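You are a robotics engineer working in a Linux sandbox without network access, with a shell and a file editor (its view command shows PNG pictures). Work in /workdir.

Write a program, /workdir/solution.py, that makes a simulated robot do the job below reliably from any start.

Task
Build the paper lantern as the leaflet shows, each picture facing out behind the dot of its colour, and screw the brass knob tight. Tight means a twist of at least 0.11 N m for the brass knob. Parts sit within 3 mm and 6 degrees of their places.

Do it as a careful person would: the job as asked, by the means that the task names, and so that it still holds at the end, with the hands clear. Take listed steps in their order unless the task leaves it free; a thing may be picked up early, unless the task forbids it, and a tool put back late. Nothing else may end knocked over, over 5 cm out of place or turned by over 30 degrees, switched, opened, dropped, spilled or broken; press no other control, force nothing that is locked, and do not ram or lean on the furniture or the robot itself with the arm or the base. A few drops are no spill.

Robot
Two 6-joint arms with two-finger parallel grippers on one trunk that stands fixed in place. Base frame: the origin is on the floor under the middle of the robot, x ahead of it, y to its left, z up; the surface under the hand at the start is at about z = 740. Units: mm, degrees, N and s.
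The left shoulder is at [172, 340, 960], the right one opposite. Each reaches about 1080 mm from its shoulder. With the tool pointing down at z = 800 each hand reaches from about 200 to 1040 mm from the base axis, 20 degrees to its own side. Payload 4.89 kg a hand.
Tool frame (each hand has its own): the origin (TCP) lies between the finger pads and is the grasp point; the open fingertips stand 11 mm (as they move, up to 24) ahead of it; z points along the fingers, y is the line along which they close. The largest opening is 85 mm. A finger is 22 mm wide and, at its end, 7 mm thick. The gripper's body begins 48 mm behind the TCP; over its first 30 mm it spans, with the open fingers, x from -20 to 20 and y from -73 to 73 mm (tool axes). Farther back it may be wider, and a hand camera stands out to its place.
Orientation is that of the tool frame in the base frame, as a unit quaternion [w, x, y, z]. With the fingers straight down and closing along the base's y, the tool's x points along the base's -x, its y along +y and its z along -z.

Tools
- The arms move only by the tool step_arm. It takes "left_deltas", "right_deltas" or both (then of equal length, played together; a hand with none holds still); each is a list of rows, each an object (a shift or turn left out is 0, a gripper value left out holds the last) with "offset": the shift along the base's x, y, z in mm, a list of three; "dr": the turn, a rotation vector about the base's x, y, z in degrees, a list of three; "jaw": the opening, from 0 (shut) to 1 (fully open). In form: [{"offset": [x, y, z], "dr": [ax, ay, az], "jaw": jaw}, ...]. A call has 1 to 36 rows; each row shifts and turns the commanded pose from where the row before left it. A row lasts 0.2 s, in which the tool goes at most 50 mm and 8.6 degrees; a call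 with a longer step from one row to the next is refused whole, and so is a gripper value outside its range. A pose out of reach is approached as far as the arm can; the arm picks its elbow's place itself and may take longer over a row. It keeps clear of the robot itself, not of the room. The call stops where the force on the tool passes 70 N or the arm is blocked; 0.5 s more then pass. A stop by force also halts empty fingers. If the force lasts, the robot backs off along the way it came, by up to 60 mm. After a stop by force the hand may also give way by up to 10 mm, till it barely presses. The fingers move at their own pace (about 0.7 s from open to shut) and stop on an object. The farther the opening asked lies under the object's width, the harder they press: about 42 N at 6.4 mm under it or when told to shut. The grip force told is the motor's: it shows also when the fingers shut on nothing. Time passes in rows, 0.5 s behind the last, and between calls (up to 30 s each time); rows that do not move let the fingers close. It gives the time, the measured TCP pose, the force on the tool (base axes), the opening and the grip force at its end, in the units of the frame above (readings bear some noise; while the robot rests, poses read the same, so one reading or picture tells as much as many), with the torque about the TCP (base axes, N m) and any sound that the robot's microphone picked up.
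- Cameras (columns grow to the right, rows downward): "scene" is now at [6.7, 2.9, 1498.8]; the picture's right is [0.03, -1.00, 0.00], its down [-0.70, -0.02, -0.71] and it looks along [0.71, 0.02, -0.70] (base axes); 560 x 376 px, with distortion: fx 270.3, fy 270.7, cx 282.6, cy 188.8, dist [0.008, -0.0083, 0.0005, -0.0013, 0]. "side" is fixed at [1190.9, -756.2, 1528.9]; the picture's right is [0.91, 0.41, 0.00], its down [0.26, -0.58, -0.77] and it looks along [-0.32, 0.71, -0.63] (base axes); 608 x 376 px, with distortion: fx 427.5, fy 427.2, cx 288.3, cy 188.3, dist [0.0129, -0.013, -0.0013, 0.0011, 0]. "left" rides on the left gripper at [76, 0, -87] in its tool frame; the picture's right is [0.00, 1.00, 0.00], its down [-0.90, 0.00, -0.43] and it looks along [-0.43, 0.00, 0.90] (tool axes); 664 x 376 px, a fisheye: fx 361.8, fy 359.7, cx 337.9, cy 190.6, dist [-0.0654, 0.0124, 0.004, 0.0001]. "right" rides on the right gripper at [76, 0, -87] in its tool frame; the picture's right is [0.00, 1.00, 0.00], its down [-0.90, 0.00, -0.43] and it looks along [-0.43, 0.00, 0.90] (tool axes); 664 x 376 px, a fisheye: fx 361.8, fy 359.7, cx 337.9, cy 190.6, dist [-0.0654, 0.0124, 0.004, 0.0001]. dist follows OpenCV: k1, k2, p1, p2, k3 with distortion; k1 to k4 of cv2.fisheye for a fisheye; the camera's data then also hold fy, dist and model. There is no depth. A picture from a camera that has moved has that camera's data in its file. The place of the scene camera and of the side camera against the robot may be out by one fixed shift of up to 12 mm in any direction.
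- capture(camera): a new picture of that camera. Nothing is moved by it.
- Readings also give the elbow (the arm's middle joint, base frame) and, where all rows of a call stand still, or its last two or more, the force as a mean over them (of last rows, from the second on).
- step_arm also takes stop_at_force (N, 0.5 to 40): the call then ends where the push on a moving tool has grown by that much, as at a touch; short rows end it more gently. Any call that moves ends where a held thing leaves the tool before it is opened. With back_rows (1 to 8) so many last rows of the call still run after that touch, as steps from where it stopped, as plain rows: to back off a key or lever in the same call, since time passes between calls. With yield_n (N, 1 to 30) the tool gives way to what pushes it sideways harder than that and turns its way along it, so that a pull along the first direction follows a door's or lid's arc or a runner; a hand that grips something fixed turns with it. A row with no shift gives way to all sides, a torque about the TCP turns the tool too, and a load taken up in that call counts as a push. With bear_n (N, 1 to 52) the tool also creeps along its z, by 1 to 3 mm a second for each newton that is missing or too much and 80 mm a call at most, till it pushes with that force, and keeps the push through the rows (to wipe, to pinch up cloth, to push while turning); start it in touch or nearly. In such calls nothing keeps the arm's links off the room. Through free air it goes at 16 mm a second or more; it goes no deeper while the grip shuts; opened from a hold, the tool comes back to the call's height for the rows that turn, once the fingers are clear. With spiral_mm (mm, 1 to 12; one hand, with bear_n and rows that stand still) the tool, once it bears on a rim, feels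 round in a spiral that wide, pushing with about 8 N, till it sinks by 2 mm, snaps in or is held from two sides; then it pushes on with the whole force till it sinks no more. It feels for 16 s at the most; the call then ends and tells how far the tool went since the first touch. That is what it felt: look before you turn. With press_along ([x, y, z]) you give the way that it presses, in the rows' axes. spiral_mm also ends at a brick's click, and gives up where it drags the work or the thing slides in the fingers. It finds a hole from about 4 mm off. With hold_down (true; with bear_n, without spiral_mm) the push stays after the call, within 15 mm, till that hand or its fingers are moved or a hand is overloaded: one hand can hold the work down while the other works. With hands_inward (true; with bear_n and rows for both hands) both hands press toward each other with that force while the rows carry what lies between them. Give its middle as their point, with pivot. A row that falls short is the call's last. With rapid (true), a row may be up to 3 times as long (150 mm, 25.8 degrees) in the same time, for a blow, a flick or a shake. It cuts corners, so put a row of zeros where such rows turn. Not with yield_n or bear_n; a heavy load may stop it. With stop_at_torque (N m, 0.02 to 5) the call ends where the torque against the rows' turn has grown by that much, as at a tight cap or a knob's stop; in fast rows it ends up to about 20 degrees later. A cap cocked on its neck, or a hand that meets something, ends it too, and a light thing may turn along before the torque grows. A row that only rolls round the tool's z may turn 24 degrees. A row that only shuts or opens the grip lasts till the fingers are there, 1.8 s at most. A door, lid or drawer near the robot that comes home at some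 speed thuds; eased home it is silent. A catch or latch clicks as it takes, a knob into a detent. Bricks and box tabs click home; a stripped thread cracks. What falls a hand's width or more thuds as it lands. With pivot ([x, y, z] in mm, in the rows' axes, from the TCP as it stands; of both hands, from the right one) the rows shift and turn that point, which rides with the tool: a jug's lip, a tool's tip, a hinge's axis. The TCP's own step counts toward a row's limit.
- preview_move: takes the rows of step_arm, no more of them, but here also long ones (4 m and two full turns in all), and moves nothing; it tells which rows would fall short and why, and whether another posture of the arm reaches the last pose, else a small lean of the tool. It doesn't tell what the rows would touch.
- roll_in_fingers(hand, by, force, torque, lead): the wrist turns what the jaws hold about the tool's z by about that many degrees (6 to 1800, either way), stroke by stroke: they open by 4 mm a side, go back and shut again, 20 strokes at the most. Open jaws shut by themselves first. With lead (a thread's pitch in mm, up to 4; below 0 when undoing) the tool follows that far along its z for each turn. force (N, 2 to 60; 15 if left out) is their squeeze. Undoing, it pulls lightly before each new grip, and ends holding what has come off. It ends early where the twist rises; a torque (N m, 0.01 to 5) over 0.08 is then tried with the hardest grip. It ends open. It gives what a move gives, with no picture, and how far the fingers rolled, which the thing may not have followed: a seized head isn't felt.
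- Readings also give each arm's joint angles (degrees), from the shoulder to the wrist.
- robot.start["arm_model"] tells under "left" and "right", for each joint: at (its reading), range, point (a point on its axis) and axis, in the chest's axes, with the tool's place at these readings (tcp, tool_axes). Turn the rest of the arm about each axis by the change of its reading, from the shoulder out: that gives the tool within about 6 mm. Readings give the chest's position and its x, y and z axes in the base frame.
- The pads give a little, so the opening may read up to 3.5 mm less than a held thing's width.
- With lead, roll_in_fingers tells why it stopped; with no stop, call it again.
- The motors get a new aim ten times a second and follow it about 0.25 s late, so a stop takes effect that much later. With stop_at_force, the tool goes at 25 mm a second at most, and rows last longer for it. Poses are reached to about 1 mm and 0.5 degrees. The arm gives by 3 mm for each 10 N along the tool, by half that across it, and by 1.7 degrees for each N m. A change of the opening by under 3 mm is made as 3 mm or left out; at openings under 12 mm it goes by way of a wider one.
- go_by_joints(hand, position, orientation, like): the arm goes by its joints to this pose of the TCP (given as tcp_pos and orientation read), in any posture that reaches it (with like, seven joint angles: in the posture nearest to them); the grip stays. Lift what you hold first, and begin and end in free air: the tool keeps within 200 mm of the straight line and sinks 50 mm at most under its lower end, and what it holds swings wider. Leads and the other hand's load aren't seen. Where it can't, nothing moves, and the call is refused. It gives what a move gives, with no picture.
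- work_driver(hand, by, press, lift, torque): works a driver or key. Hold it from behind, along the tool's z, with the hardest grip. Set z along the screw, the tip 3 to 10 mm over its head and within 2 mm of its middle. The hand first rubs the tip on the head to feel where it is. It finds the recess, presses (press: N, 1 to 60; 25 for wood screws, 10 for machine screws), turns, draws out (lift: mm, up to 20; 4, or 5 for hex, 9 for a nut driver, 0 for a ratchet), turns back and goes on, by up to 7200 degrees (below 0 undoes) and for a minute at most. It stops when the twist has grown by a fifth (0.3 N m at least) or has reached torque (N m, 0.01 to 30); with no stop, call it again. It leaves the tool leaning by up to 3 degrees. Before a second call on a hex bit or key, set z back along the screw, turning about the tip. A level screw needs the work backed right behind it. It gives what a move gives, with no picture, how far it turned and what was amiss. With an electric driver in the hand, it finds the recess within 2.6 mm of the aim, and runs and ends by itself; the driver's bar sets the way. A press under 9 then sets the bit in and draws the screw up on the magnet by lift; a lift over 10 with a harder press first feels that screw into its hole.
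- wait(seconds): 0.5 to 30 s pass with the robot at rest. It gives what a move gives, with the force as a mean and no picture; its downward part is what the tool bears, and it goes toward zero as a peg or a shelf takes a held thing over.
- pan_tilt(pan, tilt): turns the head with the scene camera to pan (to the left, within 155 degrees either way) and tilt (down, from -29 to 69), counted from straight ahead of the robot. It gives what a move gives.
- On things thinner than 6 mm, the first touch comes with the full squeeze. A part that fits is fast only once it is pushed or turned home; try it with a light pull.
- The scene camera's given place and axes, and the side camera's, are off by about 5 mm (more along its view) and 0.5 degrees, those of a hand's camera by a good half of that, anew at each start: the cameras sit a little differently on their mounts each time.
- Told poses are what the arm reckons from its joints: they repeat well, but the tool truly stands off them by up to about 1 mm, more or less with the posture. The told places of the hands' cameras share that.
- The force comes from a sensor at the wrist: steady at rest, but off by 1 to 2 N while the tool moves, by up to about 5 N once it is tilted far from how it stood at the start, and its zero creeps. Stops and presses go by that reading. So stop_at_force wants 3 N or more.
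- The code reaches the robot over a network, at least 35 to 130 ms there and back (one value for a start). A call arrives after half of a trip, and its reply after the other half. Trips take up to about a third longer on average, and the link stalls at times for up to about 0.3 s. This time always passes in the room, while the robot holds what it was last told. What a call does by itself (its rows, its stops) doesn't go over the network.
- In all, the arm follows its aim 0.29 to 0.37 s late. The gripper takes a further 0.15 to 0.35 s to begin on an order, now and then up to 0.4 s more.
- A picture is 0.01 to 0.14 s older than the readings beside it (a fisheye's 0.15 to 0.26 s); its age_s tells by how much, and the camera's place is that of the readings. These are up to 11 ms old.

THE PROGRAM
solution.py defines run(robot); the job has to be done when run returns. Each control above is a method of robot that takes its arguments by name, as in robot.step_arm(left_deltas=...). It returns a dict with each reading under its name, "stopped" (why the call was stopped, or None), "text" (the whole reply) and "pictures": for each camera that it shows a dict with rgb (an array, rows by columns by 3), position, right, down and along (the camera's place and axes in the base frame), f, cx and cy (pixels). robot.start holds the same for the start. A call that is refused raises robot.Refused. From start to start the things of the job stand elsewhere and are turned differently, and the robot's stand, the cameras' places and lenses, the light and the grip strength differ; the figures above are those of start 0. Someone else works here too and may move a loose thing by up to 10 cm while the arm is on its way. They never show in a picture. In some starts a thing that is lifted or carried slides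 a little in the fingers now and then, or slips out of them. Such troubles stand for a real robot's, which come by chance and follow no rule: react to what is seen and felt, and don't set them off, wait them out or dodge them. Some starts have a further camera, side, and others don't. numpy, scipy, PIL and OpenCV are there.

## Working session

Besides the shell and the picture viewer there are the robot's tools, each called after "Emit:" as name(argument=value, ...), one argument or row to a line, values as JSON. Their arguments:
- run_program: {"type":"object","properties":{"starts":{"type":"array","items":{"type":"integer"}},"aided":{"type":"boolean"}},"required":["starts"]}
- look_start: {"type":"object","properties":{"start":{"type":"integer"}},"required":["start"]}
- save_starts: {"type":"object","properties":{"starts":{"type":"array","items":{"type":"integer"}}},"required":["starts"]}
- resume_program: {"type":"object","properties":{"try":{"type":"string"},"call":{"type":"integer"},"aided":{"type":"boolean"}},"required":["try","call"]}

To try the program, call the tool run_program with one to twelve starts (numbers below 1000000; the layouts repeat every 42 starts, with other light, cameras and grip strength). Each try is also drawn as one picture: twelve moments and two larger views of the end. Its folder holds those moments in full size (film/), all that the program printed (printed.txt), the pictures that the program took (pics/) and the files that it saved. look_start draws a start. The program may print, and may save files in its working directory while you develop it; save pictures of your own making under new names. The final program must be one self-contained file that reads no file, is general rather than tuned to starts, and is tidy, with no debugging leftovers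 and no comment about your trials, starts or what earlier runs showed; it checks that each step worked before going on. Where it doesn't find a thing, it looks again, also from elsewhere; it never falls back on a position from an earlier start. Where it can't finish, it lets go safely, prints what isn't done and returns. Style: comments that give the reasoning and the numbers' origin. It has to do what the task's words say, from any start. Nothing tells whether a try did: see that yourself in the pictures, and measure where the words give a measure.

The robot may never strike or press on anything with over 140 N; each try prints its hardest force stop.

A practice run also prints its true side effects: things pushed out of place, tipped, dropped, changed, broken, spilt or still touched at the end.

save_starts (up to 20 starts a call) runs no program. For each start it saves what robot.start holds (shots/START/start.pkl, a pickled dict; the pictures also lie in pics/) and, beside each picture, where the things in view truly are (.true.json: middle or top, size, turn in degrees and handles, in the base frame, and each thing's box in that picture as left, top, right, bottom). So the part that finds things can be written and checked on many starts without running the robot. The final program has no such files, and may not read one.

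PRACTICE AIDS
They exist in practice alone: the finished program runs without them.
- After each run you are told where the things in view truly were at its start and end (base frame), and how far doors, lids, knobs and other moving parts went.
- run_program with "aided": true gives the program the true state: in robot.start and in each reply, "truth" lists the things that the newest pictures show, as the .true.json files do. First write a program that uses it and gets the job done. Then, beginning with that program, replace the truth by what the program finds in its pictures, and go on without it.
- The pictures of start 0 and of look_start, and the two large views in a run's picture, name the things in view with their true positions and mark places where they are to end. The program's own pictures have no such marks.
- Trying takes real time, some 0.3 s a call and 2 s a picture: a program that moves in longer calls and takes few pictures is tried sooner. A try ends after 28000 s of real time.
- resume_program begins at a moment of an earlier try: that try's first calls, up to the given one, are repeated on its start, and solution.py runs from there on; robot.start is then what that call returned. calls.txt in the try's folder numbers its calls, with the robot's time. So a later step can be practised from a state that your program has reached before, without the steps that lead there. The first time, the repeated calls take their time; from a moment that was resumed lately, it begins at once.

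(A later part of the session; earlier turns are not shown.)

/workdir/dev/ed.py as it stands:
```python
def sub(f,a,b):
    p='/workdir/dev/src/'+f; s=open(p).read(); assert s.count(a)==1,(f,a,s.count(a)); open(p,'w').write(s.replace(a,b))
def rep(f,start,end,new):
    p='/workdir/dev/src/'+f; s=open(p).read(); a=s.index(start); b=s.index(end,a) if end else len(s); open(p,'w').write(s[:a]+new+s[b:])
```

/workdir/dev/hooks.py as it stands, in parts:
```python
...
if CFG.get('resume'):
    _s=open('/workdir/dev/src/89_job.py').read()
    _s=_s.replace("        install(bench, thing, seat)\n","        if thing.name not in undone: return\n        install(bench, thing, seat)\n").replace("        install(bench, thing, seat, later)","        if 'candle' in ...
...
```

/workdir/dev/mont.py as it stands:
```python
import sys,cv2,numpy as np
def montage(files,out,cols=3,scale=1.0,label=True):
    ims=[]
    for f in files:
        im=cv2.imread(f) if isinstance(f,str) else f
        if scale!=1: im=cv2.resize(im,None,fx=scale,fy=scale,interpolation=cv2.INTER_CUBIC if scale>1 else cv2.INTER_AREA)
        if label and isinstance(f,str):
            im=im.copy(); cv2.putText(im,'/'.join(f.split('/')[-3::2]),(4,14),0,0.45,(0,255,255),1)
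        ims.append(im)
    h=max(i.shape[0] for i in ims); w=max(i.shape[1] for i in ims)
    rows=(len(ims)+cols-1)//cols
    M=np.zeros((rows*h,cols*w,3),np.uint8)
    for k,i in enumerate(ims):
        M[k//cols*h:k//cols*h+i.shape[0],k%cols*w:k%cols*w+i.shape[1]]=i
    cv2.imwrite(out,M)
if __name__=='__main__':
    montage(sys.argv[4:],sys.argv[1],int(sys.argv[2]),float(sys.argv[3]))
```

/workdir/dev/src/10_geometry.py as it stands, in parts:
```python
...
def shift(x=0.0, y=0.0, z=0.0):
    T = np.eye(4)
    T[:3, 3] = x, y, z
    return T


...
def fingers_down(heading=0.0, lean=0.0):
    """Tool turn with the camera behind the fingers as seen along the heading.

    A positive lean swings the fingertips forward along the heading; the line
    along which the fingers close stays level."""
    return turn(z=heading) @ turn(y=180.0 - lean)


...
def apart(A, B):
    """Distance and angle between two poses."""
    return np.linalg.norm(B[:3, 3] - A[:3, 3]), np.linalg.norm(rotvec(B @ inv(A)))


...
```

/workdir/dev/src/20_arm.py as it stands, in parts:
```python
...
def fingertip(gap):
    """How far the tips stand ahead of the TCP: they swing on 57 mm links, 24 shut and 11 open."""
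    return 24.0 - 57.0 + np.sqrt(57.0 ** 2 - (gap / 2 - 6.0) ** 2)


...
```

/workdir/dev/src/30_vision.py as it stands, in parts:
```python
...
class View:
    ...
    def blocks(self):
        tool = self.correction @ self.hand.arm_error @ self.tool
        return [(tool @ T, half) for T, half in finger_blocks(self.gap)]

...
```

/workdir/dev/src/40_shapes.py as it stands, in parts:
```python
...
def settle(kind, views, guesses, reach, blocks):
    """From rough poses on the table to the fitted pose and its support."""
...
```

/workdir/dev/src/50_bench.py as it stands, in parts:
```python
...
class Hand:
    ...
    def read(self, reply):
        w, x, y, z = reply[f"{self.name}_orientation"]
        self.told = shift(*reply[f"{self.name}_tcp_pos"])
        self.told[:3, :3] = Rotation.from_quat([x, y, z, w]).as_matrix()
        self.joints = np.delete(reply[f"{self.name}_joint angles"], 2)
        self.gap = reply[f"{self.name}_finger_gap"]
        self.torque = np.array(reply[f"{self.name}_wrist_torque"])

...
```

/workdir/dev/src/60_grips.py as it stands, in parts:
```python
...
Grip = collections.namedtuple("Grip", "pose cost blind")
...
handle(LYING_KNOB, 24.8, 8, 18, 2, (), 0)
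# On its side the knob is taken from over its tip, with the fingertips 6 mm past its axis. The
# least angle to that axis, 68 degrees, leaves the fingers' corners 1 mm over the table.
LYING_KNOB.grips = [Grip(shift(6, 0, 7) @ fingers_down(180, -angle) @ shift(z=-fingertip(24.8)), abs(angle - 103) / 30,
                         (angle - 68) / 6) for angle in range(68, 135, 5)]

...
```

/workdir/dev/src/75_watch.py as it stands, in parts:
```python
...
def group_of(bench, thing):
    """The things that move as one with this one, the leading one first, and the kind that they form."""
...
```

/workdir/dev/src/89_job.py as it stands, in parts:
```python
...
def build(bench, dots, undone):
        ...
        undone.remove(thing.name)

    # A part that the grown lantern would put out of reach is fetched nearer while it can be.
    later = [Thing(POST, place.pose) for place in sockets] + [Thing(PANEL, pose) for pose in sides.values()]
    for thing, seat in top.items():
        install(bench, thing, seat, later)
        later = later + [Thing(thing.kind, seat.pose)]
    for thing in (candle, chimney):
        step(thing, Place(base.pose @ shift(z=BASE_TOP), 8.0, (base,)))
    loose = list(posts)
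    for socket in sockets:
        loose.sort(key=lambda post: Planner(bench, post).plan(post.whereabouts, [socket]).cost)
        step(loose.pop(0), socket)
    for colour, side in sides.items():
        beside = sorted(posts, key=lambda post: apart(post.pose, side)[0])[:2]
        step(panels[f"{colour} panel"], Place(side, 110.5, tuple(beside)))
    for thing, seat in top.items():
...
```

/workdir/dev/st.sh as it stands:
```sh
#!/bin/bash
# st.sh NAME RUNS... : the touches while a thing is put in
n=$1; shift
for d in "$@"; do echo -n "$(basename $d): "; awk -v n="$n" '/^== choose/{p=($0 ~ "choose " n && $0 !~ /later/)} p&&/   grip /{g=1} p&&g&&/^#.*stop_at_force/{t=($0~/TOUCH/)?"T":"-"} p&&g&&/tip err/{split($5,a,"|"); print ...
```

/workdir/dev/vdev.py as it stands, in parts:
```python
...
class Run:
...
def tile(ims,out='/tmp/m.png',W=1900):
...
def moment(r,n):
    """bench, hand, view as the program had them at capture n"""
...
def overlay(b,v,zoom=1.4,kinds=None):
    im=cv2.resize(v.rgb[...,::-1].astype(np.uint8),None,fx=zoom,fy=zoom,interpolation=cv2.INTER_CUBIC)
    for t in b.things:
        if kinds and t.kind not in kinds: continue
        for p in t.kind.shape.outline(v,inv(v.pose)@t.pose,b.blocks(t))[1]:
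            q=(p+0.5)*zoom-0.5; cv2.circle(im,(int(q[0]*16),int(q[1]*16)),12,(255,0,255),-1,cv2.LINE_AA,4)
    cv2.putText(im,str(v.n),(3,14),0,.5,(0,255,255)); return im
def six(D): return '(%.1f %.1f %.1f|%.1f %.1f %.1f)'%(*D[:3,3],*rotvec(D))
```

```bash
cd /workdir/runs; for n in chimney frame lid; do echo "## $n"; /workdir/dev/st.sh $n 032* 030* 028* | grep T | cut -c10-130; done; echo '## post'; /workdir/dev/st.sh post 032* 030* | cut -c10-170
```

```text
## chimney
1161: -0.5 -0.1 -1.6 T4.6 T4.6 
1162: -0.5 -0.1 T0.8 
1169: --0.2 -0.1 -1.2 T4.0 
1124: -0.5 -0.3 -1.5 T4.2 T4.2 
1125: --0.0 -0.1 -1.1 T4.0 
1132: --0.3 -0.1 -1.0 T4.0 T4.0 
1064: -0.7 --0.1 T1.0 T4.0 T3.8 
## frame
1174: --0.2 -0.1 -0.0 T3.4 
1122: --0.0 -0.5 -0.1 T3.6 
1070: --0.3 -0.4 -0.3 T3.2 
## lid
1134: -0.6 --0.0 T2.0 
1162: --0.3 -0.6 T2.0 T3.7 
1169: --0.4 --0.4 -2.0 T3.5 
1174: -0.3 --0.1 T1.4 
1175: --0.0 --0.3 T2.0 
1104: --0.3 --0.3 -2.0 T3.9 
1124: -0.4 -0.2 T2.0 T3.9 
1126: -0.2 --0.0 T2.1 T3.8 
1132: --0.2 --0.0 T1.7 
1064: --0.1 --0.5 T1.4 
1067: -0.1 --0.2 T1.4 
1070: --0.2 --0.5 T1.3 
## post
1134: --0.1 -0.1 T0.3 --0.4 -0.2 --0.0 --0.1 T0.3 T0.5 --0.4 --0.0 -0.1 -0.6 T2.2 --0.1 --0.5 -0.2 -0.6 -3.1 --0.6 --0.1 -0.1 -3.2 --0.4 -0.6 --0.6 T2.8 --0
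1161: -0.0 --0.6 -0.5 -2.7 --0.2 -0.0 --0.2 -3.3 --0.2 --0.3 -0.1 T3.1 -0.8 --0.1 T6.7 --0.2 --0.1 -0.7 T2.8 
1162: -0.2 -0.5 --0.8 -3.1 --0.3 -0.2 --0.0 T2.8 -0.3 --0.3 -0.1 T3.1 --0.3 -0.5 --1.1 -2.8 
1169: -0.9 --0.4 --0.2 -3.0 -0.7 -0.9 --0.3 --0.6 -3.3 --0.4 -0.0 -0.2 T4.0 -0.5 --0.2 --0.2 -3.1 --0.1 -0.4 -0.3 -3.1 
1170: -0.5 -0.2 -0.2 T3.8 -0.2 -0.2 -0.1 T3.1 -0.4 -0.2 T8.0 -0.1 --0.1 -0.1 T2.8 -0.5 -0.2 T6.4 -0.1 -0.1 -0.3 T3.4 
1172: -0.1 --0.4 -0.2 -2.7 --0.7 -0.3 -0.4 T3.4 -0.2 -0.3 -0.5 T3.2 -0.4 -0.3 T6.5 --0.1 --0.0 -0.9 T3.3 
1174: -0.1 --0.2 --0.3 T3.3 -0.4 --0.3 --0.0 -0.2 -3.6 -0.1 -0.2 -0.5 T3.6 --0.7 -0.2 -0.7 T3.7 --0.5 -0.3 -0.0 T3.5 
1175: -0.2 --0.2 --0.2 -3.2 --0.4 --0.1 --0.1 T2.9 --0.8 -0.5 --0.8 -2.7 --0.3 -0.4 -0.6 T3.0 
1104: -0.0 --0.1 -0.4 T3.7 -0.4 --0.9 -0.5 -3.2 -0.5 -0.6 --0.5 -3.4 --0.6 -0.3 -0.7 T3.1 
1122: --0.4 -0.6 --0.7 T3.2 -0.1 -0.4 -0.2 -3.5 -0.3 -0.3 --0.3 -3.5 -0.1 --0.4 --0.3 T2.9 
1124: --0.1 -0.2 -0.7 T3.6 -0.6 -0.0 -0.8 T4.0 -0.7 --0.5 -1.1 -3.2 -0.0 -0.2 -0.5 T2.9 
1125: -0.4 -0.3 --0.2 -3.4 --0.2 -0.4 -0.4 T3.3 -0.2 -0.3 -0.3 -2.5 --0.4 -0.4 -0.0 T3.0 
1126: -0.4 --0.8 -0.5 T2.9 -0.0 -0.2 -0.2 -3.2 -0.3 -0.4 -0.3 T3.2 -0.2 -0.5 --1.2 T3.7 
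1127: --0.1 -0.5 --0.8 -3.6 -0.5 -0.1 --0.8 -0.5 T3.4 -0.5 --0.3 --0.0 -3.6 -0.2 -0.3 -0.0 -3.1 --0.6 -0.5 --1.4 T3.5 
1129: -0.4 --0.6 -0.5 -3.3 -0.6 --0.5 --0.5 -3.4 --0.8 -0.1 -0.2 T3.0 -0.3 -0.4 -0.1 T3.8 
1132: --0.3 --0.3 --0.6 -3.1 -0.6 --0.2 --0.4 -0.0 -3.0 --0.2 --0.2 -0.5 T3.7 --0.2 --0.5 --0.5 -3.1 -0.1 -0.3 --0.0 -3.0 
```

```bash
cd /workdir/runs; awk '/== choose knob/&&!/later/{p=1} /does not go in/{exit} p' 032_start1174/log.txt | grep -a -v -E "lantern \(" | cut -c1-175 | head -70
```

```text
== choose knob [666.1 400.  754.9]  left lean -68 cost 4.2 SEAT 0.1s
#372 t=800  right_deltas=29 rows -> [328.9, -428.6, 1130.9] F[0.1, 0.0, 0.3] T[0.02, 0.04, 0.01] gap 46.0/0.0  
#373 t=806  left_deltas=21 rows -> [647.3, 399.6, 832.6] F[2.1, 0.2, -0.4] T[-0.07, 0.21, -0.04] gap 43.6/0.1  
#374 capture left
   confirm knob (0.3 2.2 -1.4|2.0 0.0 0.5) sup 0.84 T[brass d[1.4 1.4 0.2] yaw 170.0/-2 tilt 103/103.0]
#375 t=807  left_deltas=3 rows -> [649.1, 397.6, 829.4] F[1.8, 0.3, -0.3] T[-0.08, 0.2, -0.05] gap 43.6/0.0  
#376 t=810  left_deltas=13 rows stop_at_force=6.0 -> [649.2, 397.4, 769.0] F[1.7, 0.7, -0.3] T[-0.14, 0.18, -0.08] gap 43.6/0.0  
#377 capture left
   confirm knob (0.6 -0.2 -2.4|-0.1 -0.0 -0.0) sup 0.73 T[brass d[3.9 1.5 0.2] yaw 170.0/-2 tilt 103/103.0]
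#378 t=812  left_deltas=3 rows -> [651.0, 397.6, 767.0] F[1.9, 0.5, -0.2] T[-0.11, 0.21, -0.07] gap 43.6/0.0  
#379 t=814  left_deltas=1 rows -> [651.0, 397.7, 767.0] F[1.5, 0.0, 0.0] T[-0.05, 0.19, -0.03] gap 24.8/25.4  
#380 t=818  left_deltas=15 rows stop_at_force=20 -> [651.2, 397.5, 832.9] F[2.0, 0.5, -2.1] T[-0.11, 0.13, -0.08] gap 24.8/25.1  
      tip err (-0.6 0.2 -0.3|0.1 0.0 -0.0)
#381 t=824  left_deltas=28 rows -> [893.2, -88.4, 968.0] F[1.3, 0.3, -2.6] T[-0.25, -0.09, -0.3] gap 24.8/25.2  
#382 capture left
   grip knob (-1.0 -0.6 2.2|0.2 -0.1 -0.1) sup 0.72 0.78 T[brass d[-1.2 -0.1 -1.3] yaw 125.0/-60 tilt 1/0.1]
   follow lid True moved (-0.4 -1.9 0.1|0.0 -0.2 0.3) off (-0.6 -1.5 0.2|0.1 -0.2 0.4) sup 0.54 0.79 T[lantern d[-0.9 -0.5 -0.8] yaw 180.0/-90 tilt 0/0.2]
#383 t=827  left_deltas=10 rows stop_at_force=4.0 -> [892.1, -86.7, 924.9] F[1.6, 0.0, -1.7] T[-0.15, -0.03, -0.32] gap 24.8/25.4  
      tip err (-1.1 0.3 0.1|-0.1 -0.0 -0.3)
#384 t=828  left_deltas=4 rows stop_at_force=4.0 -> [892.0, -87.6, 923.8] F[1.6, -0.4, -2.4] T[-0.21, -0.07, -0.28] gap 24.8/25.3  
      tip err (-0.4 -0.2 1.0|-0.1 -0.0 0.2)
#385 t=831  left_deltas=11 rows stop_at_force=4.0 -> [892.3, -87.5, 916.7] F[2.1, -0.6, -0.3] T[-0.21, -0.03, -0.31] gap 24.8/25.0 stopped in row 10 (left hand): TOUCH 
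      tip err (-0.3 0.1 2.9|-0.2 -0.0 0.0)
#386 t=833  left_deltas=5 rows stop_at_force=6.0 -> [894.2, -88.3, 917.2] F[0.0, 1.0, 3.9] T[-0.32, -0.03, -0.3] gap 24.8/25.7  
      tip err (-0.1 0.3 3.4|0.1 -0.2 -0.1)
#387 capture left
#388 t=834  left_deltas=3 rows -> [894.2, -89.2, 917.8] F[1.2, -0.3, -2.4] T[-0.2, -0.08, -0.28] gap 24.8/25.4  
#389 t=835  left_deltas=3 rows -> [894.3, -88.2, 920.9] F[1.6, 0.0, -2.8] T[-0.27, -0.09, -0.33] gap 24.8/25.8  
#390 capture left
   caught False sup 0.88 0.75 0.27
#391 t=837  left_deltas=3 rows -> [894.5, -88.3, 928.8] F[2.0, 0.0, -2.3] T[-0.21, -0.04, -0.38] gap 24.8/25.0  
#392 capture left
   grip knob (-0.3 -0.3 0.7|0.4 0.1 -0.0) sup 0.77 0.79 T[brass d[-1.4  0.   0.2] yaw 125.0/-60 tilt 1/0.5]
   follow lid True moved (1.0 0.7 0.1|0.1 -0.1 -0.5) off (0.4 -0.8 0.3|0.2 -0.3 -0.2) sup 0.86 0.86 T[lantern d[-1.3 -0.5 -0.7] yaw 180.0/-90 tilt 0/0.3]
#393 t=838  left_deltas=2 rows stop_at_force=4.0 -> [893.4, -89.3, 924.1] F[1.5, 0.1, -2.5] T[-0.24, -0.09, -0.31] gap 24.8/25.2  
      tip err (0.4 -0.3 -0.7|0.2 -0.3 0.2)
#394 t=839  left_deltas=3 rows stop_at_force=4.0 -> [893.4, -88.0, 923.1] F[1.5, 0.3, -2.2] T[-0.22, -0.06, -0.32] gap 24.8/25.2  
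      tip err (-0.7 0.2 0.3|0.2 -0.3 -0.3)
#395 t=842  left_deltas=12 rows stop_at_force=4.0 -> [893.5, -88.6, 916.7] F[2.0, 0.0, -0.4] T[-0.17, -0.03, -0.35] gap 24.8/25.4 stopped in row 12 (left hand): TOUCH 
      tip err (-0.2 -0.1 3.6|-0.2 -0.0 -0.3)
#396 capture left
#397 t=844  left_deltas=3 rows -> [893.6, -88.9, 920.8] F[1.7, 0.1, -2.1] T[-0.21, -0.05, -0.34] gap 24.8/25.6  
#398 t=845  left_deltas=3 rows -> [893.6, -88.9, 920.8] F[1.2, -0.2, -2.5] T[-0.24, -0.1, -0.27] gap 24.8/25.7  
#399 capture left
   caught False sup 0.86 0.87 0.41
#400 t=846  left_deltas=3 rows -> [893.5, -88.8, 928.2] F[1.8, -0.1, -3.0] T[-0.29, -0.11, -0.33] gap 24.8/25.5  
#401 t=847  left_deltas=2 rows stop_at_force=4.0 -> [892.5, -88.8, 924.6] F[2.0, 0.1, -2.3] T[-0.22, -0.06, -0.36] gap 24.8/25.4  
      tip err (-0.5 0.1 -0.2|0.3 -0.2 0.2)
#402 t=848  left_deltas=3 rows stop_at_force=4.0 -> [892.6, -88.8, 922.5] F[1.4, -0.3, -1.7] T[-0.15, -0.04, -0.27] gap 24.8/25.2  
      tip err (-0.5 -0.1 -0.4|-0.2 0.1 -0.3)
#403 t=851  left_deltas=11 rows stop_at_force=4.0 -> [892.7, -89.0, 916.7] F[1.7, -0.4, -0.2] T[-0.15, -0.04, -0.3] gap 24.8/25.4 stopped in row 11 (left hand): TOUCH 
      tip err (-0.1 0.1 3.7|0.1 -0.4 0.1)
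#404 capture left
#405 t=853  left_deltas=3 rows -> [892.8, -89.2, 920.6] F[1.4, -0.7, -2.6] T[-0.22, -0.1, -0.24] gap 24.8/25.3  
#406 t=854  left_deltas=3 rows -> [892.8, -89.2, 920.6] F[1.4, -0.6, -2.5] T[-0.21, -0.1, -0.25] gap 24.8/25.8  
#407 capture left
   caught False sup 0.89 0.85 0.29
#408 t=855  left_deltas=3 rows -> [892.7, -89.0, 927.8] F[1.5, -0.4, -3.1] T[-0.29, -0.12, -0.28] gap 24.8/25.6  
#409 t=856  left_deltas=2 rows stop_at_force=4.0 -> [893.9, -88.0, 925.0] F[1.4, -0.2, -2.1] T[-0.19, -0.07, -0.28] gap 24.8/24.8  
      tip err (-0.4 -0.2 0.2|0.2 -0.3 0.2)
#410 t=858  left_deltas=4 rows stop_at_force=4.0 -> [894.8, -88.6, 922.6] F[0.3, 0.0, -1.6] T[-0.14, -0.09, -0.18] gap 24.8/25.7  
      tip err (0.5 0.1 -0.3|-0.3 0.0 -0.4)
#411 t=860  left_deltas=11 rows stop_at_force=4.0 -> [894.7, -88.4, 920.7] F[1.6, -0.1, -0.8] T[-0.23, -0.08, -0.3] gap 24.8/25.4 stopped in row 7 (left hand): TOUCH 
      tip err (0.2 0.1 7.6|-0.3 -0.1 -0.5)
#412 capture left
#413 t=861  left_deltas=3 rows -> [895.0, -88.1, 924.4] F[1.2, -0.5, -2.3] T[-0.19, -0.1, -0.24] gap 24.8/25.2  
#414 t=862  left_deltas=3 rows -> [895.0, -88.1, 924.3] F[1.4, -0.7, -2.4] T[-0.19, -0.09, -0.26] gap 24.8/25.2  
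#415 capture left
   caught False sup 0.88 0.85 0.69
#416 t=864  left_deltas=3 rows -> [895.0, -88.3, 931.8] F[1.7, -0.5, -3.0] T[-0.28, -0.1, -0.3] gap 24.8/25.5  
```

```bash
cd /workdir/runs; awk '/== choose knob/&&!/later/{n++} n>=2' 032_start1174/log.txt | awk '/CHECKPOINT/&&p{exit} /caught/{p=1} 1' | grep -a -E "caught|TOUCH|grip knob|follow|== choose|!!|confirm|^#.*deltas=2[0-9] " | sed -e 's/stopped in row/r/; s/(left hand): //; s/left_deltas=//; s/stop_at_force/saf/; s/T\[[-0-9., ]*\] gap.*r / /' | cut -c1-150 | awk 'NR<=2||NR>=22' | head -90;  grep -a -h "caught" 03[02]*/log.txt 028*/log.txt | cut -c1-16 | sort | uniq -c
```

```text
== choose knob [666.1 400.  754.9]  left lean -68 cost 4.2 SEAT 0.1s
   confirm knob (0.0 0.6 -0.1|1.2 0.0 0.3) sup 0.86 T[brass d[1.1 0.7 0.2] yaw 167.0/-1 tilt 103/103.0]
     24    caught False 
     22    caught True s
```

```bash
cd /workdir/runs; awk '/== choose knob/&&!/later/{p=1} p' 032_start1174/log.txt | grep -a -E "caught|TOUCH|grip knob|follow|== choose|!!|confirm" | sed -e 's/stopped in row/r/; s/(left hand): //; s/left_deltas=//; s/stop_at_force/saf/; s/T\[[-0-9., ]*\] gap.*r / /' | cut -c1-150 | sed -n 14,85p; grep -a -c "caught False" 03[02]*/log.txt 028*/log.txt | grep -v ':0'
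```

```text
#411 t=860  11 rows saf=4.0 -> [894.7, -88.4, 920.7] F[1.6, -0.1, -0.8]  7 TOUCH 
   caught False sup 0.88 0.85 0.69
#419 t=870  15 rows saf=4.0 -> [893.3, -87.2, 917.0] F[1.5, -0.2, -0.8]  14 TOUCH 
   caught False sup 0.88 0.89 0.30
#427 t=879  15 rows saf=4.0 -> [894.2, -89.6, 920.6] F[1.2, 0.0, -0.1]  10 TOUCH 
#428 t=880  9 rows saf=6.0 -> [894.1, -89.5, 920.6] F[1.4, 0.0, 0.3]  6 TOUCH 
#429 t=882  9 rows saf=6.0 -> [894.1, -89.5, 920.6] F[1.1, -0.6, 0.1]  6 TOUCH 
   caught False sup 0.87 0.85 0.69
   grip knob (-0.1 -0.0 -0.9|0.1 -0.2 -0.1) sup 0.76 0.83 T[brass d[-1.2  0.3  0.1] yaw 126.0/-60 tilt 0/0.4]
   follow lid True moved (-1.5 -0.1 0.1|-0.0 -0.0 0.3) off (-1.1 -0.9 0.4|0.2 -0.3 0.1) sup 0.84 0.84 T[lantern d[-1.3 -0.   0.4] yaw -180.0/-90 tilt 
#438 t=892  14 rows saf=4.0 -> [892.0, -87.0, 916.9] F[1.8, -0.5, -0.6]  13 TOUCH 
#439 t=894  5 rows saf=6.0 -> [892.8, -87.2, 916.9] F[0.5, 0.2, 0.1]  5 TOUCH 
   caught False sup 0.89 0.86 0.30
#447 t=903  14 rows saf=4.0 -> [893.3, -88.5, 920.7] F[1.0, -0.5, 0.0]  10 TOUCH 
#448 t=905  8 rows saf=6.0 -> [893.2, -88.5, 920.7] F[1.2, 0.2, -0.3]  6 TOUCH 
#449 t=906  8 rows saf=6.0 -> [893.3, -88.6, 920.8] F[1.6, -0.5, -0.4]  5 TOUCH 
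   caught False sup 0.85 0.87 0.59
#457 t=915  14 rows saf=4.0 -> [894.1, -86.5, 920.6] F[1.3, 0.2, -0.3]  11 TOUCH 
#458 t=917  8 rows saf=6.0 -> [894.1, -86.4, 920.4] F[1.3, -0.3, 0.7]  6 TOUCH 
#459 t=919  8 rows saf=6.0 -> [894.2, -86.5, 920.6] F[1.2, -0.3, -0.4]  6 TOUCH 
   caught False sup 0.86 0.84 0.69
#467 t=928  15 rows saf=4.0 -> [895.3, -88.1, 920.6] F[1.3, 0.0, -1.0]  10 TOUCH 
#468 t=930  8 rows saf=6.0 -> [895.0, -88.1, 920.6] F[1.9, 0.1, -0.2]  6 TOUCH 
#469 t=932  8 rows saf=6.0 -> [895.1, -88.1, 920.5] F[1.4, 0.1, 0.1]  6 TOUCH 
   caught False sup 0.85 0.83 0.42
#477 t=941  14 rows saf=4.0 -> [892.2, -88.3, 916.9] F[1.1, 0.0, 0.2]  14 TOUCH 
   caught False sup 0.90 0.85 0.59
   grip knob (-0.2 0.1 -0.1|0.2 0.4 -0.0) sup 0.81 0.80 T[brass d[-2.1 -0.  -0.3] yaw 126.0/-60 tilt 0/0.5]
   follow lid True moved (1.1 -0.9 0.1|-0.0 -0.0 -0.1) off (0.0 -1.7 0.5|0.2 -0.3 -0.0) sup 0.85 0.84 T[lantern d[-1.2 -0.1 -0.5] yaw -180.0/-90 tilt 
#487 t=953  15 rows saf=4.0 -> [894.5, -88.0, 920.6] F[1.4, 0.3, -0.3]  12 TOUCH 
#488 t=954  8 rows saf=6.0 -> [894.6, -88.0, 920.6] F[0.8, 0.1, -0.2]  6 TOUCH 
#489 t=956  8 rows saf=6.0 -> [894.5, -87.9, 920.5] F[1.1, 0.4, -0.1]  6 TOUCH 
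   caught False sup 0.88 0.86 0.63
#497 t=965  15 rows saf=4.0 -> [892.3, -86.8, 920.4] F[1.3, 0.0, 0.1]  11 TOUCH 
#498 t=967  8 rows saf=6.0 -> [892.6, -86.8, 920.3] F[0.9, 0.1, -0.1]  6 TOUCH 
#499 t=969  8 rows saf=6.0 -> [892.8, -86.8, 920.4] F[1.1, 0.0, -0.3]  6 TOUCH 
   caught False sup 0.89 0.89 0.36
#507 t=978  14 rows saf=4.0 -> [893.5, -90.0, 920.6] F[1.2, 0.1, -0.1]  10 TOUCH 
#508 t=979  8 rows saf=6.0 -> [893.9, -90.0, 920.5] F[0.9, 0.1, -0.2]  6 TOUCH 
#509 t=981  8 rows saf=6.0 -> [893.9, -90.0, 920.6] F[0.6, -0.5, 0.0]  5 TOUCH 
   caught False sup 0.82 0.84 0.61
#517 t=990  14 rows saf=4.0 -> [890.0, -89.3, 920.6] F[1.7, 0.0, -0.1]  9 TOUCH 
#518 t=992  9 rows saf=6.0 -> [890.8, -89.2, 920.7] F[0.7, 0.2, 0.3]  7 TOUCH 
#519 t=993  8 rows saf=6.0 -> [890.5, -89.1, 920.8] F[1.8, -0.2, -0.2]  5 TOUCH 
   caught False sup 0.86 0.86 0.72
#527 t=1002  14 rows saf=4.0 -> [891.6, -90.1, 920.5] F[1.4, 0.0, 0.1]  10 TOUCH 
#528 t=1004  8 rows saf=6.0 -> [892.6, -90.3, 920.6] F[0.2, 0.5, -0.3]  6 TOUCH 
#529 t=1006  8 rows saf=6.0 -> [891.9, -90.1, 920.6] F[1.1, 0.0, 0.3]  6 TOUCH 
   caught False sup 0.88 0.84 0.51
   grip knob (0.0 0.3 -0.2|-0.0 -0.3 -0.0) sup 0.84 0.81 T[brass d[-1.7  0.6 -0.8] yaw 126.0/-60 tilt 1/0.3]
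   follow lid True moved (-0.2 0.6 0.2|-0.1 -0.0 -0.0) off (-0.1 -1.2 0.7|0.1 -0.3 -0.0) sup 0.86 0.86 T[lantern d[-1.6  0.   0.7] yaw -180.0/-90 tilt
#538 t=1016  14 rows saf=4.0 -> [893.6, -86.6, 916.9] F[1.4, 0.0, -0.4]  14 TOUCH 
   caught False sup 0.77 0.86 0.34
#547 t=1027  14 rows saf=4.0 -> [895.2, -88.4, 920.6] F[1.0, -0.1, -0.6]  12 TOUCH 
#548 t=1029  8 rows saf=6.0 -> [895.7, -88.4, 920.7] F[0.5, 0.1, 0.0]  6 TOUCH 
#549 t=1031  8 rows saf=6.0 -> [895.5, -88.4, 920.6] F[0.6, 0.6, 0.0]  6 TOUCH 
   caught False sup 0.86 0.82 0.57
#557 t=1040  14 rows saf=4.0 -> [891.4, -87.3, 920.5] F[1.1, 0.5, -0.7]  10 TOUCH 
#558 t=1042  8 rows saf=6.0 -> [891.7, -87.4, 920.7] F[0.6, 0.3, 0.1]  6 TOUCH 
#559 t=1043  8 rows saf=6.0 -> [891.5, -87.3, 920.7] F[1.0, -0.2, 0.5]  6 TOUCH 
   caught False sup 0.87 0.84 0.59
#567 t=1052  14 rows saf=4.0 -> [892.8, -90.8, 920.6] F[1.4, 0.3, -0.2]  10 TOUCH 
#568 t=1054  8 rows saf=6.0 -> [893.3, -90.7, 920.7] F[0.9, 0.5, -0.1]  6 TOUCH 
#569 t=1056  8 rows saf=6.0 -> [893.2, -90.7, 920.8] F[0.8, 0.2, 0.1]  6 TOUCH 
   caught False sup 0.87 0.86 0.40
   caught False sup 0.57 0.54 0.41
   grip knob (-0.0 -0.2 0.1|0.2 0.1 -0.0) sup 0.77 0.78 T[brass d[-1.6  0.1 -0.9] yaw 127.0/-60 tilt 1/0.3]
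   follow lid True moved (-1.5 -0.3 0.1|-0.1 -0.1 -0.1) off (-1.7 -1.5 0.7|0.0 -0.4 -0.1) sup 0.87 0.88 T[lantern d[-0.8 -0.4  0.7] yaw 180.0/-90 tilt
#586 t=1075  15 rows saf=4.0 -> [894.5, -87.9, 920.6] F[0.9, 0.2, -0.4]  12 TOUCH 
#587 t=1077  9 rows saf=6.0 -> [894.9, -88.6, 920.8] F[0.9, 0.8, -0.1]  6 TOUCH 
#588 t=1079  8 rows saf=6.0 -> [895.1, -88.3, 920.7] F[0.4, 0.6, 0.0]  5 TOUCH 
   caught False sup 0.84 0.85 0.48
032_start1174/log.txt:22
028_start1067/log.txt:1
028_start1071/log.txt:1
```

```bash
cd /workdir/runs; awk '/== choose knob/&&!/later/{n++} n>=2' 032_start1174/log.txt | grep -a -c . ; grep -a -n "== choose knob" 032_start1174/log.txt | cut -c1-120;  L=$(grep -a -n "== choose knob" 032_start1174/log.txt | tail -1 | cut -d: -f1); tail -n +$L 032_start1174/log.txt | grep -a -v "lantern (" | sed -e 's/stopped in row/r/; s/(left hand): //; s/left_deltas=//; s/stop_at_force/saf/' | cut -c1-170 | sed -n '1p;12,36p'; for d in 028_start1067 028_start1071; do echo $d; grep -a -B12 "caught" $d/log.txt | grep -a -E -A1 "TOUCH|caught" | grep -a -v -E "^--|capture" | cut -c1-120; done
```

```text
179
129:== choose knob [741.8 -94.  754.9] later left lean -77 cost 2.5 [666.1 400.  754.9] 2.7s
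153:== choose knob [666.1 400.  754.9] later left lean -68 cost 4.1 SEAT 0.1s
661:== choose knob [666.1 400.  754.9]  left lean -68 cost 4.2 SEAT 0.1s
1034:== choose knob [666.1 400.  754.9]  left lean -68 cost 4.2 SEAT 0.1s
== choose knob [666.1 400.  754.9]  left lean -68 cost 4.2 SEAT 0.1s
      tip err (-0.9 -0.6 -0.3|-0.1 -0.1 0.1)
#609 t=1120  28 rows -> [892.5, -88.0, 967.9] F[0.8, 0.8, -1.9] T[-0.22, -0.04, -0.25] gap 24.8/25.6  
#610 capture left
   grip knob (-0.4 -0.6 0.2|0.0 -0.2 -0.0) sup 0.75 0.77 T[brass d[-1.   0.3 -1. ] yaw 127.0/-61 tilt 1/0.1]
   follow lid True moved (-0.0 0.4 0.0|0.0 0.0 0.3) off (-1.7 -1.1 0.8|0.1 -0.4 0.2) sup 0.79 0.79 T[lantern d[-1.5 -0.4  0.8] yaw 180.0/-90 tilt 0/0.4]
#611 t=1123  10 rows saf=4.0 -> [893.3, -87.0, 926.7] F[0.9, 0.1, -1.2] T[-0.11, 0.0, -0.21] gap 24.8/25.8  
      tip err (0.5 0.4 0.2|0.1 0.2 0.4)
#612 t=1125  4 rows saf=4.0 -> [892.2, -86.1, 924.5] F[1.0, 0.4, -1.3] T[-0.13, -0.02, -0.25] gap 24.8/26.1  
      tip err (-0.7 -0.4 0.1|-0.2 -0.2 -0.2)
#613 t=1128  11 rows saf=4.0 -> [892.5, -87.2, 917.1] F[0.6, 0.3, 2.2] T[-0.27, -0.08, -0.29] gap 24.8/25.3  
      tip err (0.4 -0.5 1.8|0.2 -0.2 -0.2)
#614 t=1129  4 rows saf=6.0 -> [893.9, -88.2, 917.3] F[-0.3, 1.8, 6.2] T[-0.26, -0.01, -0.28] gap 24.8/25.3  
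      tip err (-0.3 0.2 1.9|0.3 -0.2 -0.1)
#615 capture left
#616 t=1131  3 rows -> [895.1, -88.1, 917.7] F[0.6, 0.8, -0.3] T[-0.3, -0.11, -0.28] gap 24.8/25.4  
#617 t=1132  3 rows -> [893.9, -89.0, 921.2] F[1.1, 0.6, -2.4] T[-0.21, -0.05, -0.27] gap 24.8/25.6  
#618 capture left
#619 t=1134  8 rows saf=4.0 -> [893.8, -87.9, 917.0] F[0.5, 0.1, 0.1] T[-0.13, -0.04, -0.24] gap 24.8/25.1 r 8 TOUCH 
      tip err (-0.3 0.1 2.7|-0.2 -0.1 0.1)
   caught True sup 0.89 0.52 0.88
#620 t=1135  1 rows -> [893.8, -87.9, 917.0] F[1.1, 0.1, -0.3] T[-0.11, 0.0, -0.25] gap 42.8/0.2  
#621 t=1137  7 rows -> [893.8, -87.8, 966.9] F[0.8, 0.1, -1.5] T[-0.24, -0.09, -0.22] gap 42.8/0.0  
#622 capture left
   follow lid True moved (1.0 0.8 0.3|0.0 0.2 -0.3) off (-0.7 -0.3 1.0|0.1 -0.2 -0.1) sup 0.90 0.90 T[lantern d[-0.7 -0.5  1. ] yaw -180.0/-90 tilt 0/0.2]
   follow knob True moved (-1.0 -0.1 0.0|0.1 -0.0 -0.0) off (-1.0 -0.1 0.0|0.1 -0.0 -0.0) sup 0.75 0.74 T[brass d[-1.  -0.4 -0.5] yaw 127.0/-60 tilt 0/0.1]
028_start1067
#295 t=617  right_deltas=11 rows stop_at_force=4.0 -> [785.6, -44.1, 924.7] F[-0.6, 0.0, 0.5] T[-0.05, -0.12, 0.09] gap 
      tip err (0.0 0.5 8.9|-0.3 -0.1 -0.0)
   caught False sup 0.93 0.91 0.42
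#304 t=628  right_deltas=16 rows stop_at_force=4.0 -> [784.6, -45.0, 921.1] F[-1.0, -0.8, 0.1] T[-0.02, -0.19, 0.12] gap
      tip err (-0.6 -0.3 5.4|0.2 -0.0 -0.1)
#305 t=630  right_deltas=7 rows stop_at_force=6.0 -> [784.8, -44.9, 921.1] F[-1.6, -1.0, 0.2] T[-0.01, -0.17, 0.16] gap 
      tip err (-0.7 -0.2 5.3|0.2 0.1 -0.1)
#306 t=631  right_deltas=7 rows stop_at_force=6.0 -> [784.7, -45.0, 921.1] F[-1.6, -0.7, 0.5] T[0.02, -0.18, 0.14] gap 2
      tip err (-0.7 -0.2 5.3|0.2 0.2 0.3)
#311 t=636  right_deltas=8 rows stop_at_force=4.0 -> [784.2, -45.0, 921.2] F[-0.8, -1.3, 0.3] T[0.02, -0.15, 0.19] gap 2
      tip err (-0.5 -0.2 3.1|-0.0 0.0 0.0)
   caught True sup 0.93 0.30 0.91
028_start1071
#315 t=633  right_deltas=11 rows stop_at_force=4.0 -> [791.7, -114.5, 920.6] F[0.2, -1.8, -2.9] T[0.59, -0.23, 0.14] gap
      tip err (0.1 0.3 8.1|0.3 -0.0 0.2)
   caught False sup 0.89 0.85 0.50
#324 t=643  right_deltas=15 rows stop_at_force=4.0 -> [792.0, -115.6, 916.6] F[0.7, -1.8, -2.2] T[0.59, -0.14, 0.19] gap
      tip err (-0.1 -0.3 3.7|-0.1 -0.2 -0.2)
#329 t=648  right_deltas=8 rows stop_at_force=4.0 -> [792.1, -115.7, 916.6] F[-0.4, -1.4, -3.3] T[0.58, -0.24, 0.03] gap
      tip err (0.0 -0.1 3.0|0.1 -0.1 0.0)
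   caught True sup 0.90 0.24 0.78
```

```bash
cd /workdir/dev; ./py - <<'E'
from ed import *
sub('60_grips.py','''# On its side the knob is taken from over its tip, with the fingertips 6 mm past its axis. The
# least angle to that axis, 68 degrees, leaves the fingers' corners 1 mm over the table.
LYING_KNOB.grips = [Grip(shift(6, 0, 7) @ fingers_down(180, -angle) @ shift(z=-fingertip(24.8)), abs(angle - 103) / 30,
                         (angle - 68) / 6) for angle in range(68, 135, 5)]''','''# On its side the knob is taken from over its tip, with the fingertips a little past its axis. The least angle
# to that axis, 68 degrees, leaves one corner of each finger 1 mm over the table, and the other about level
# with the knob's underside, so that it will clear the lid's boss.
LYING_KNOB.grips = [Grip(shift(5.4, 0, 9.5) @ fingers_down(180, -angle) @ shift(z=-fingertip(24.8)),
                         abs(angle - 103) / 30, (angle - 68) / 6) for angle in range(68, 135, 5)]''')
sub('89_job.py','Place(base.pose @ shift(z=BASE_TOP), 8.0, (base,))','Place(base.pose @ shift(z=18.5), 8.0, (base,))')
E
cd ../runs; grep -a -E -B3 -A1 "!! confirm|found" 032_start1169/log.txt | grep -a -v -E "^#.*deltas|capture" | cut -c1-190
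```

```text
   find candle [1015.3 -144.   740. ] 0 score 0.60 0.4s
   find candle [ 999.4 -153.   759. ] 31 score 0.28 0.1s
   found CANDLE [1015.3 -144.   740. ] T[battery d[0.3 0.  0. ] yaw -21.0/0 tilt 0/0.0]
   raked [1015.3 -144.   740. ] T[battery d[0.3 0.  0. ] yaw -21.0/0 tilt 0/0.0]
--
   !! confirm Lost the post is not where it was
--
   find post holder [936.5 415.6 740. ] 102 score 0.41 0.7s
   found POST [911.8 410.4 747. ] T[grooved d[-0.2  0.4  0. ] yaw -78.0/-78 tilt 0/0.0]
== choose post [911.8 410.4 747. ]  left lean 25 cost 3.7 SEAT 0.1s
--
   !! confirm Lost the yellow panel is not where it was
--
   find panel holder [ 872.7 -463.4  740. ] 114 score 0.43 0.6s
   found PANEL [ 895.  -512.5  746. ] T[yellow d[ 0.8  0.4 -0.2] yaw -66.0/-66 tilt 2/0.1]
== choose yellow panel [ 895.  -512.5  746. ]  right lean 55 cost 11.4 SEAT 1.5s
--
   !! confirm Lost the yellow panel is not where it was
--
   find panel holder [ 872.7 -463.3  740. ] 114 score 0.43 0.6s
   found PANEL [ 895.1 -512.3  745.9] T[yellow d[ 0.7  0.6 -0.3] yaw -66.0/-66 tilt 2/0.4]
== choose yellow panel [ 895.1 -512.3  745.9]  right lean 55 cost 11.4 SEAT 1.5s
```

```bash
cd /workdir/runs; grep -a -E -B7 "!! confirm" 032_start1169/log.txt | sed -e 's/stopped in row/r/; s/(left hand): //; s/_deltas=/ /; s/stop_at_force/saf/; s/F\[.*gap/gap/' | cut -c1-170;  awk '/== choose yellow/{n++} n==3' 032_start1169/log.txt | grep -a -E "follow|confirm|grip " | head -8 | cut -c1-180
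```

```text
   follow post True moved (0.0 -0.1 0.0|0.2 -0.1 0.0) off (0.0 -0.1 0.0|0.2 -0.1 0.0) sup 0.85 0.85 T[grooved d[-0.1 -0.1  0. ] yaw 90.0/90 tilt 0/0.2]
#164 t=381  left 1 rows -> [329.5, 430.4, 1130.4] gap 31.2/0.0  
CHECKPOINT 164
== choose post [911.4 409.9 747. ]  left lean 25 cost 3.7 SEAT 0.1s
#165 t=388  right 31 rows -> [330.3, -430.4, 1129.3] gap 31.2/0.1  
#166 t=394  left 25 rows -> [912.8, 404.3, 920.2] gap 31.2/0.1  
#167 capture left
   !! confirm Lost the post is not where it was
--
#305 t=684  right 9 rows -> [890.6, -502.7, 912.1] gap 20.0/0.0  
#306 capture right
   follow yellow panel True moved (-0.0 0.2 -0.0|0.1 0.0 -0.1) off (-2.8 -2.0 -0.0|0.1 -0.0 -0.5) sup 0.82 0.82 T[yellow d[-2.   1.2 -0.2] yaw -66.0/-67 tilt 2/0.1]
   confirm yellow panel (-2.8 -2.0 -0.0|0.1 -0.0 -0.5) sup  T[yellow d[-2.   1.2 -0.2] yaw -66.0/-67 tilt 2/0.1]
#307 t=686  right 3 rows -> [887.5, -500.4, 910.0] gap 20.0/0.0  
#308 t=689  right 12 rows saf=6.0 -> [887.7, -500.7, 856.6] gap 20.0/0.2  
#309 capture right
   !! confirm Lost the yellow panel is not where it was
--
#316 t=703  right 10 rows -> [890.3, -501.0, 911.6] gap 20.4/0.1  
#317 capture right
   follow yellow panel True moved (-0.1 0.3 -0.0|0.2 -0.0 -0.2) off (-2.3 -1.9 -0.1|0.4 -0.0 -0.6) sup 0.84 0.84 T[yellow d[-1.9  0.7 -0.3] yaw -66.0/-67 tilt 2/0.4]
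   confirm yellow panel (-1.4 -2.1 -0.0|0.2 -0.0 -0.5) sup  T[yellow d[-1.9  0.7 -0.3] yaw -66.0/-67 tilt 2/0.4]
#318 t=704  right 3 rows -> [886.8, -501.8, 909.3] gap 20.4/0.2  
#319 t=708  right 12 rows saf=6.0 -> [886.5, -502.0, 857.7] gap 20.4/0.1  
#320 capture right
   !! confirm Lost the yellow panel is not where it was
   follow yellow panel True moved (-0.1 0.3 -0.0|0.2 -0.0 -0.2) off (-2.3 -1.9 -0.1|0.4 -0.0 -0.6) sup 0.84 0.84 T[yellow d[-1.9  0.7 -0.3] yaw -66.0/-67 tilt 2/0.4]
   confirm yellow panel (-1.4 -2.1 -0.0|0.2 -0.0 -0.5) sup  T[yellow d[-1.9  0.7 -0.3] yaw -66.0/-67 tilt 2/0.4]
   !! confirm Lost the yellow panel is not where it was
```

```bash
cd /workdir/dev; cat > /tmp/a.py <<'E'
exec(open('/workdir/dev/vdev.py').read())
r=Run('032_start1169'); ims=[]
for n,nm in ((167,'post'),(309,'yellow panel'),(320,'yellow panel')):
    b,h,v=moment(r,n); ts=[t for t in b.things if t.name==nm]; t=min(ts,key=lambda t:apart(t.pose,h.pose)[0]); group,kind=group_of(b,t)
    for reach in (4,8):
        pose,s=settle(kind,[v],[group[0].pose],reach,b.blocks(*group)); print(n,reach,six(inv(group[0].pose)@pose),s)
    ims.append(overlay(b,v,1.4))
tile(ims)
E
./py /tmp/a.py
```

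```text
167 4 (-0.0 -0.7 0.0|0.0 0.0 0.4) 0.554254690106568
167 8 (-0.0 -0.7 0.0|0.0 0.0 0.4) 0.554254690106568
309 4 (-0.2 -0.4 0.0|0.0 0.0 0.6) 0.4309647634356742
309 8 (-0.2 -0.4 0.0|0.0 0.0 0.6) 0.4309647634356742
320 4 (0.0 -0.6 0.0|0.0 0.0 0.6) 0.5052950096093597
320 8 (0.0 -0.6 0.0|0.0 0.0 0.6) 0.5052950096093597
```

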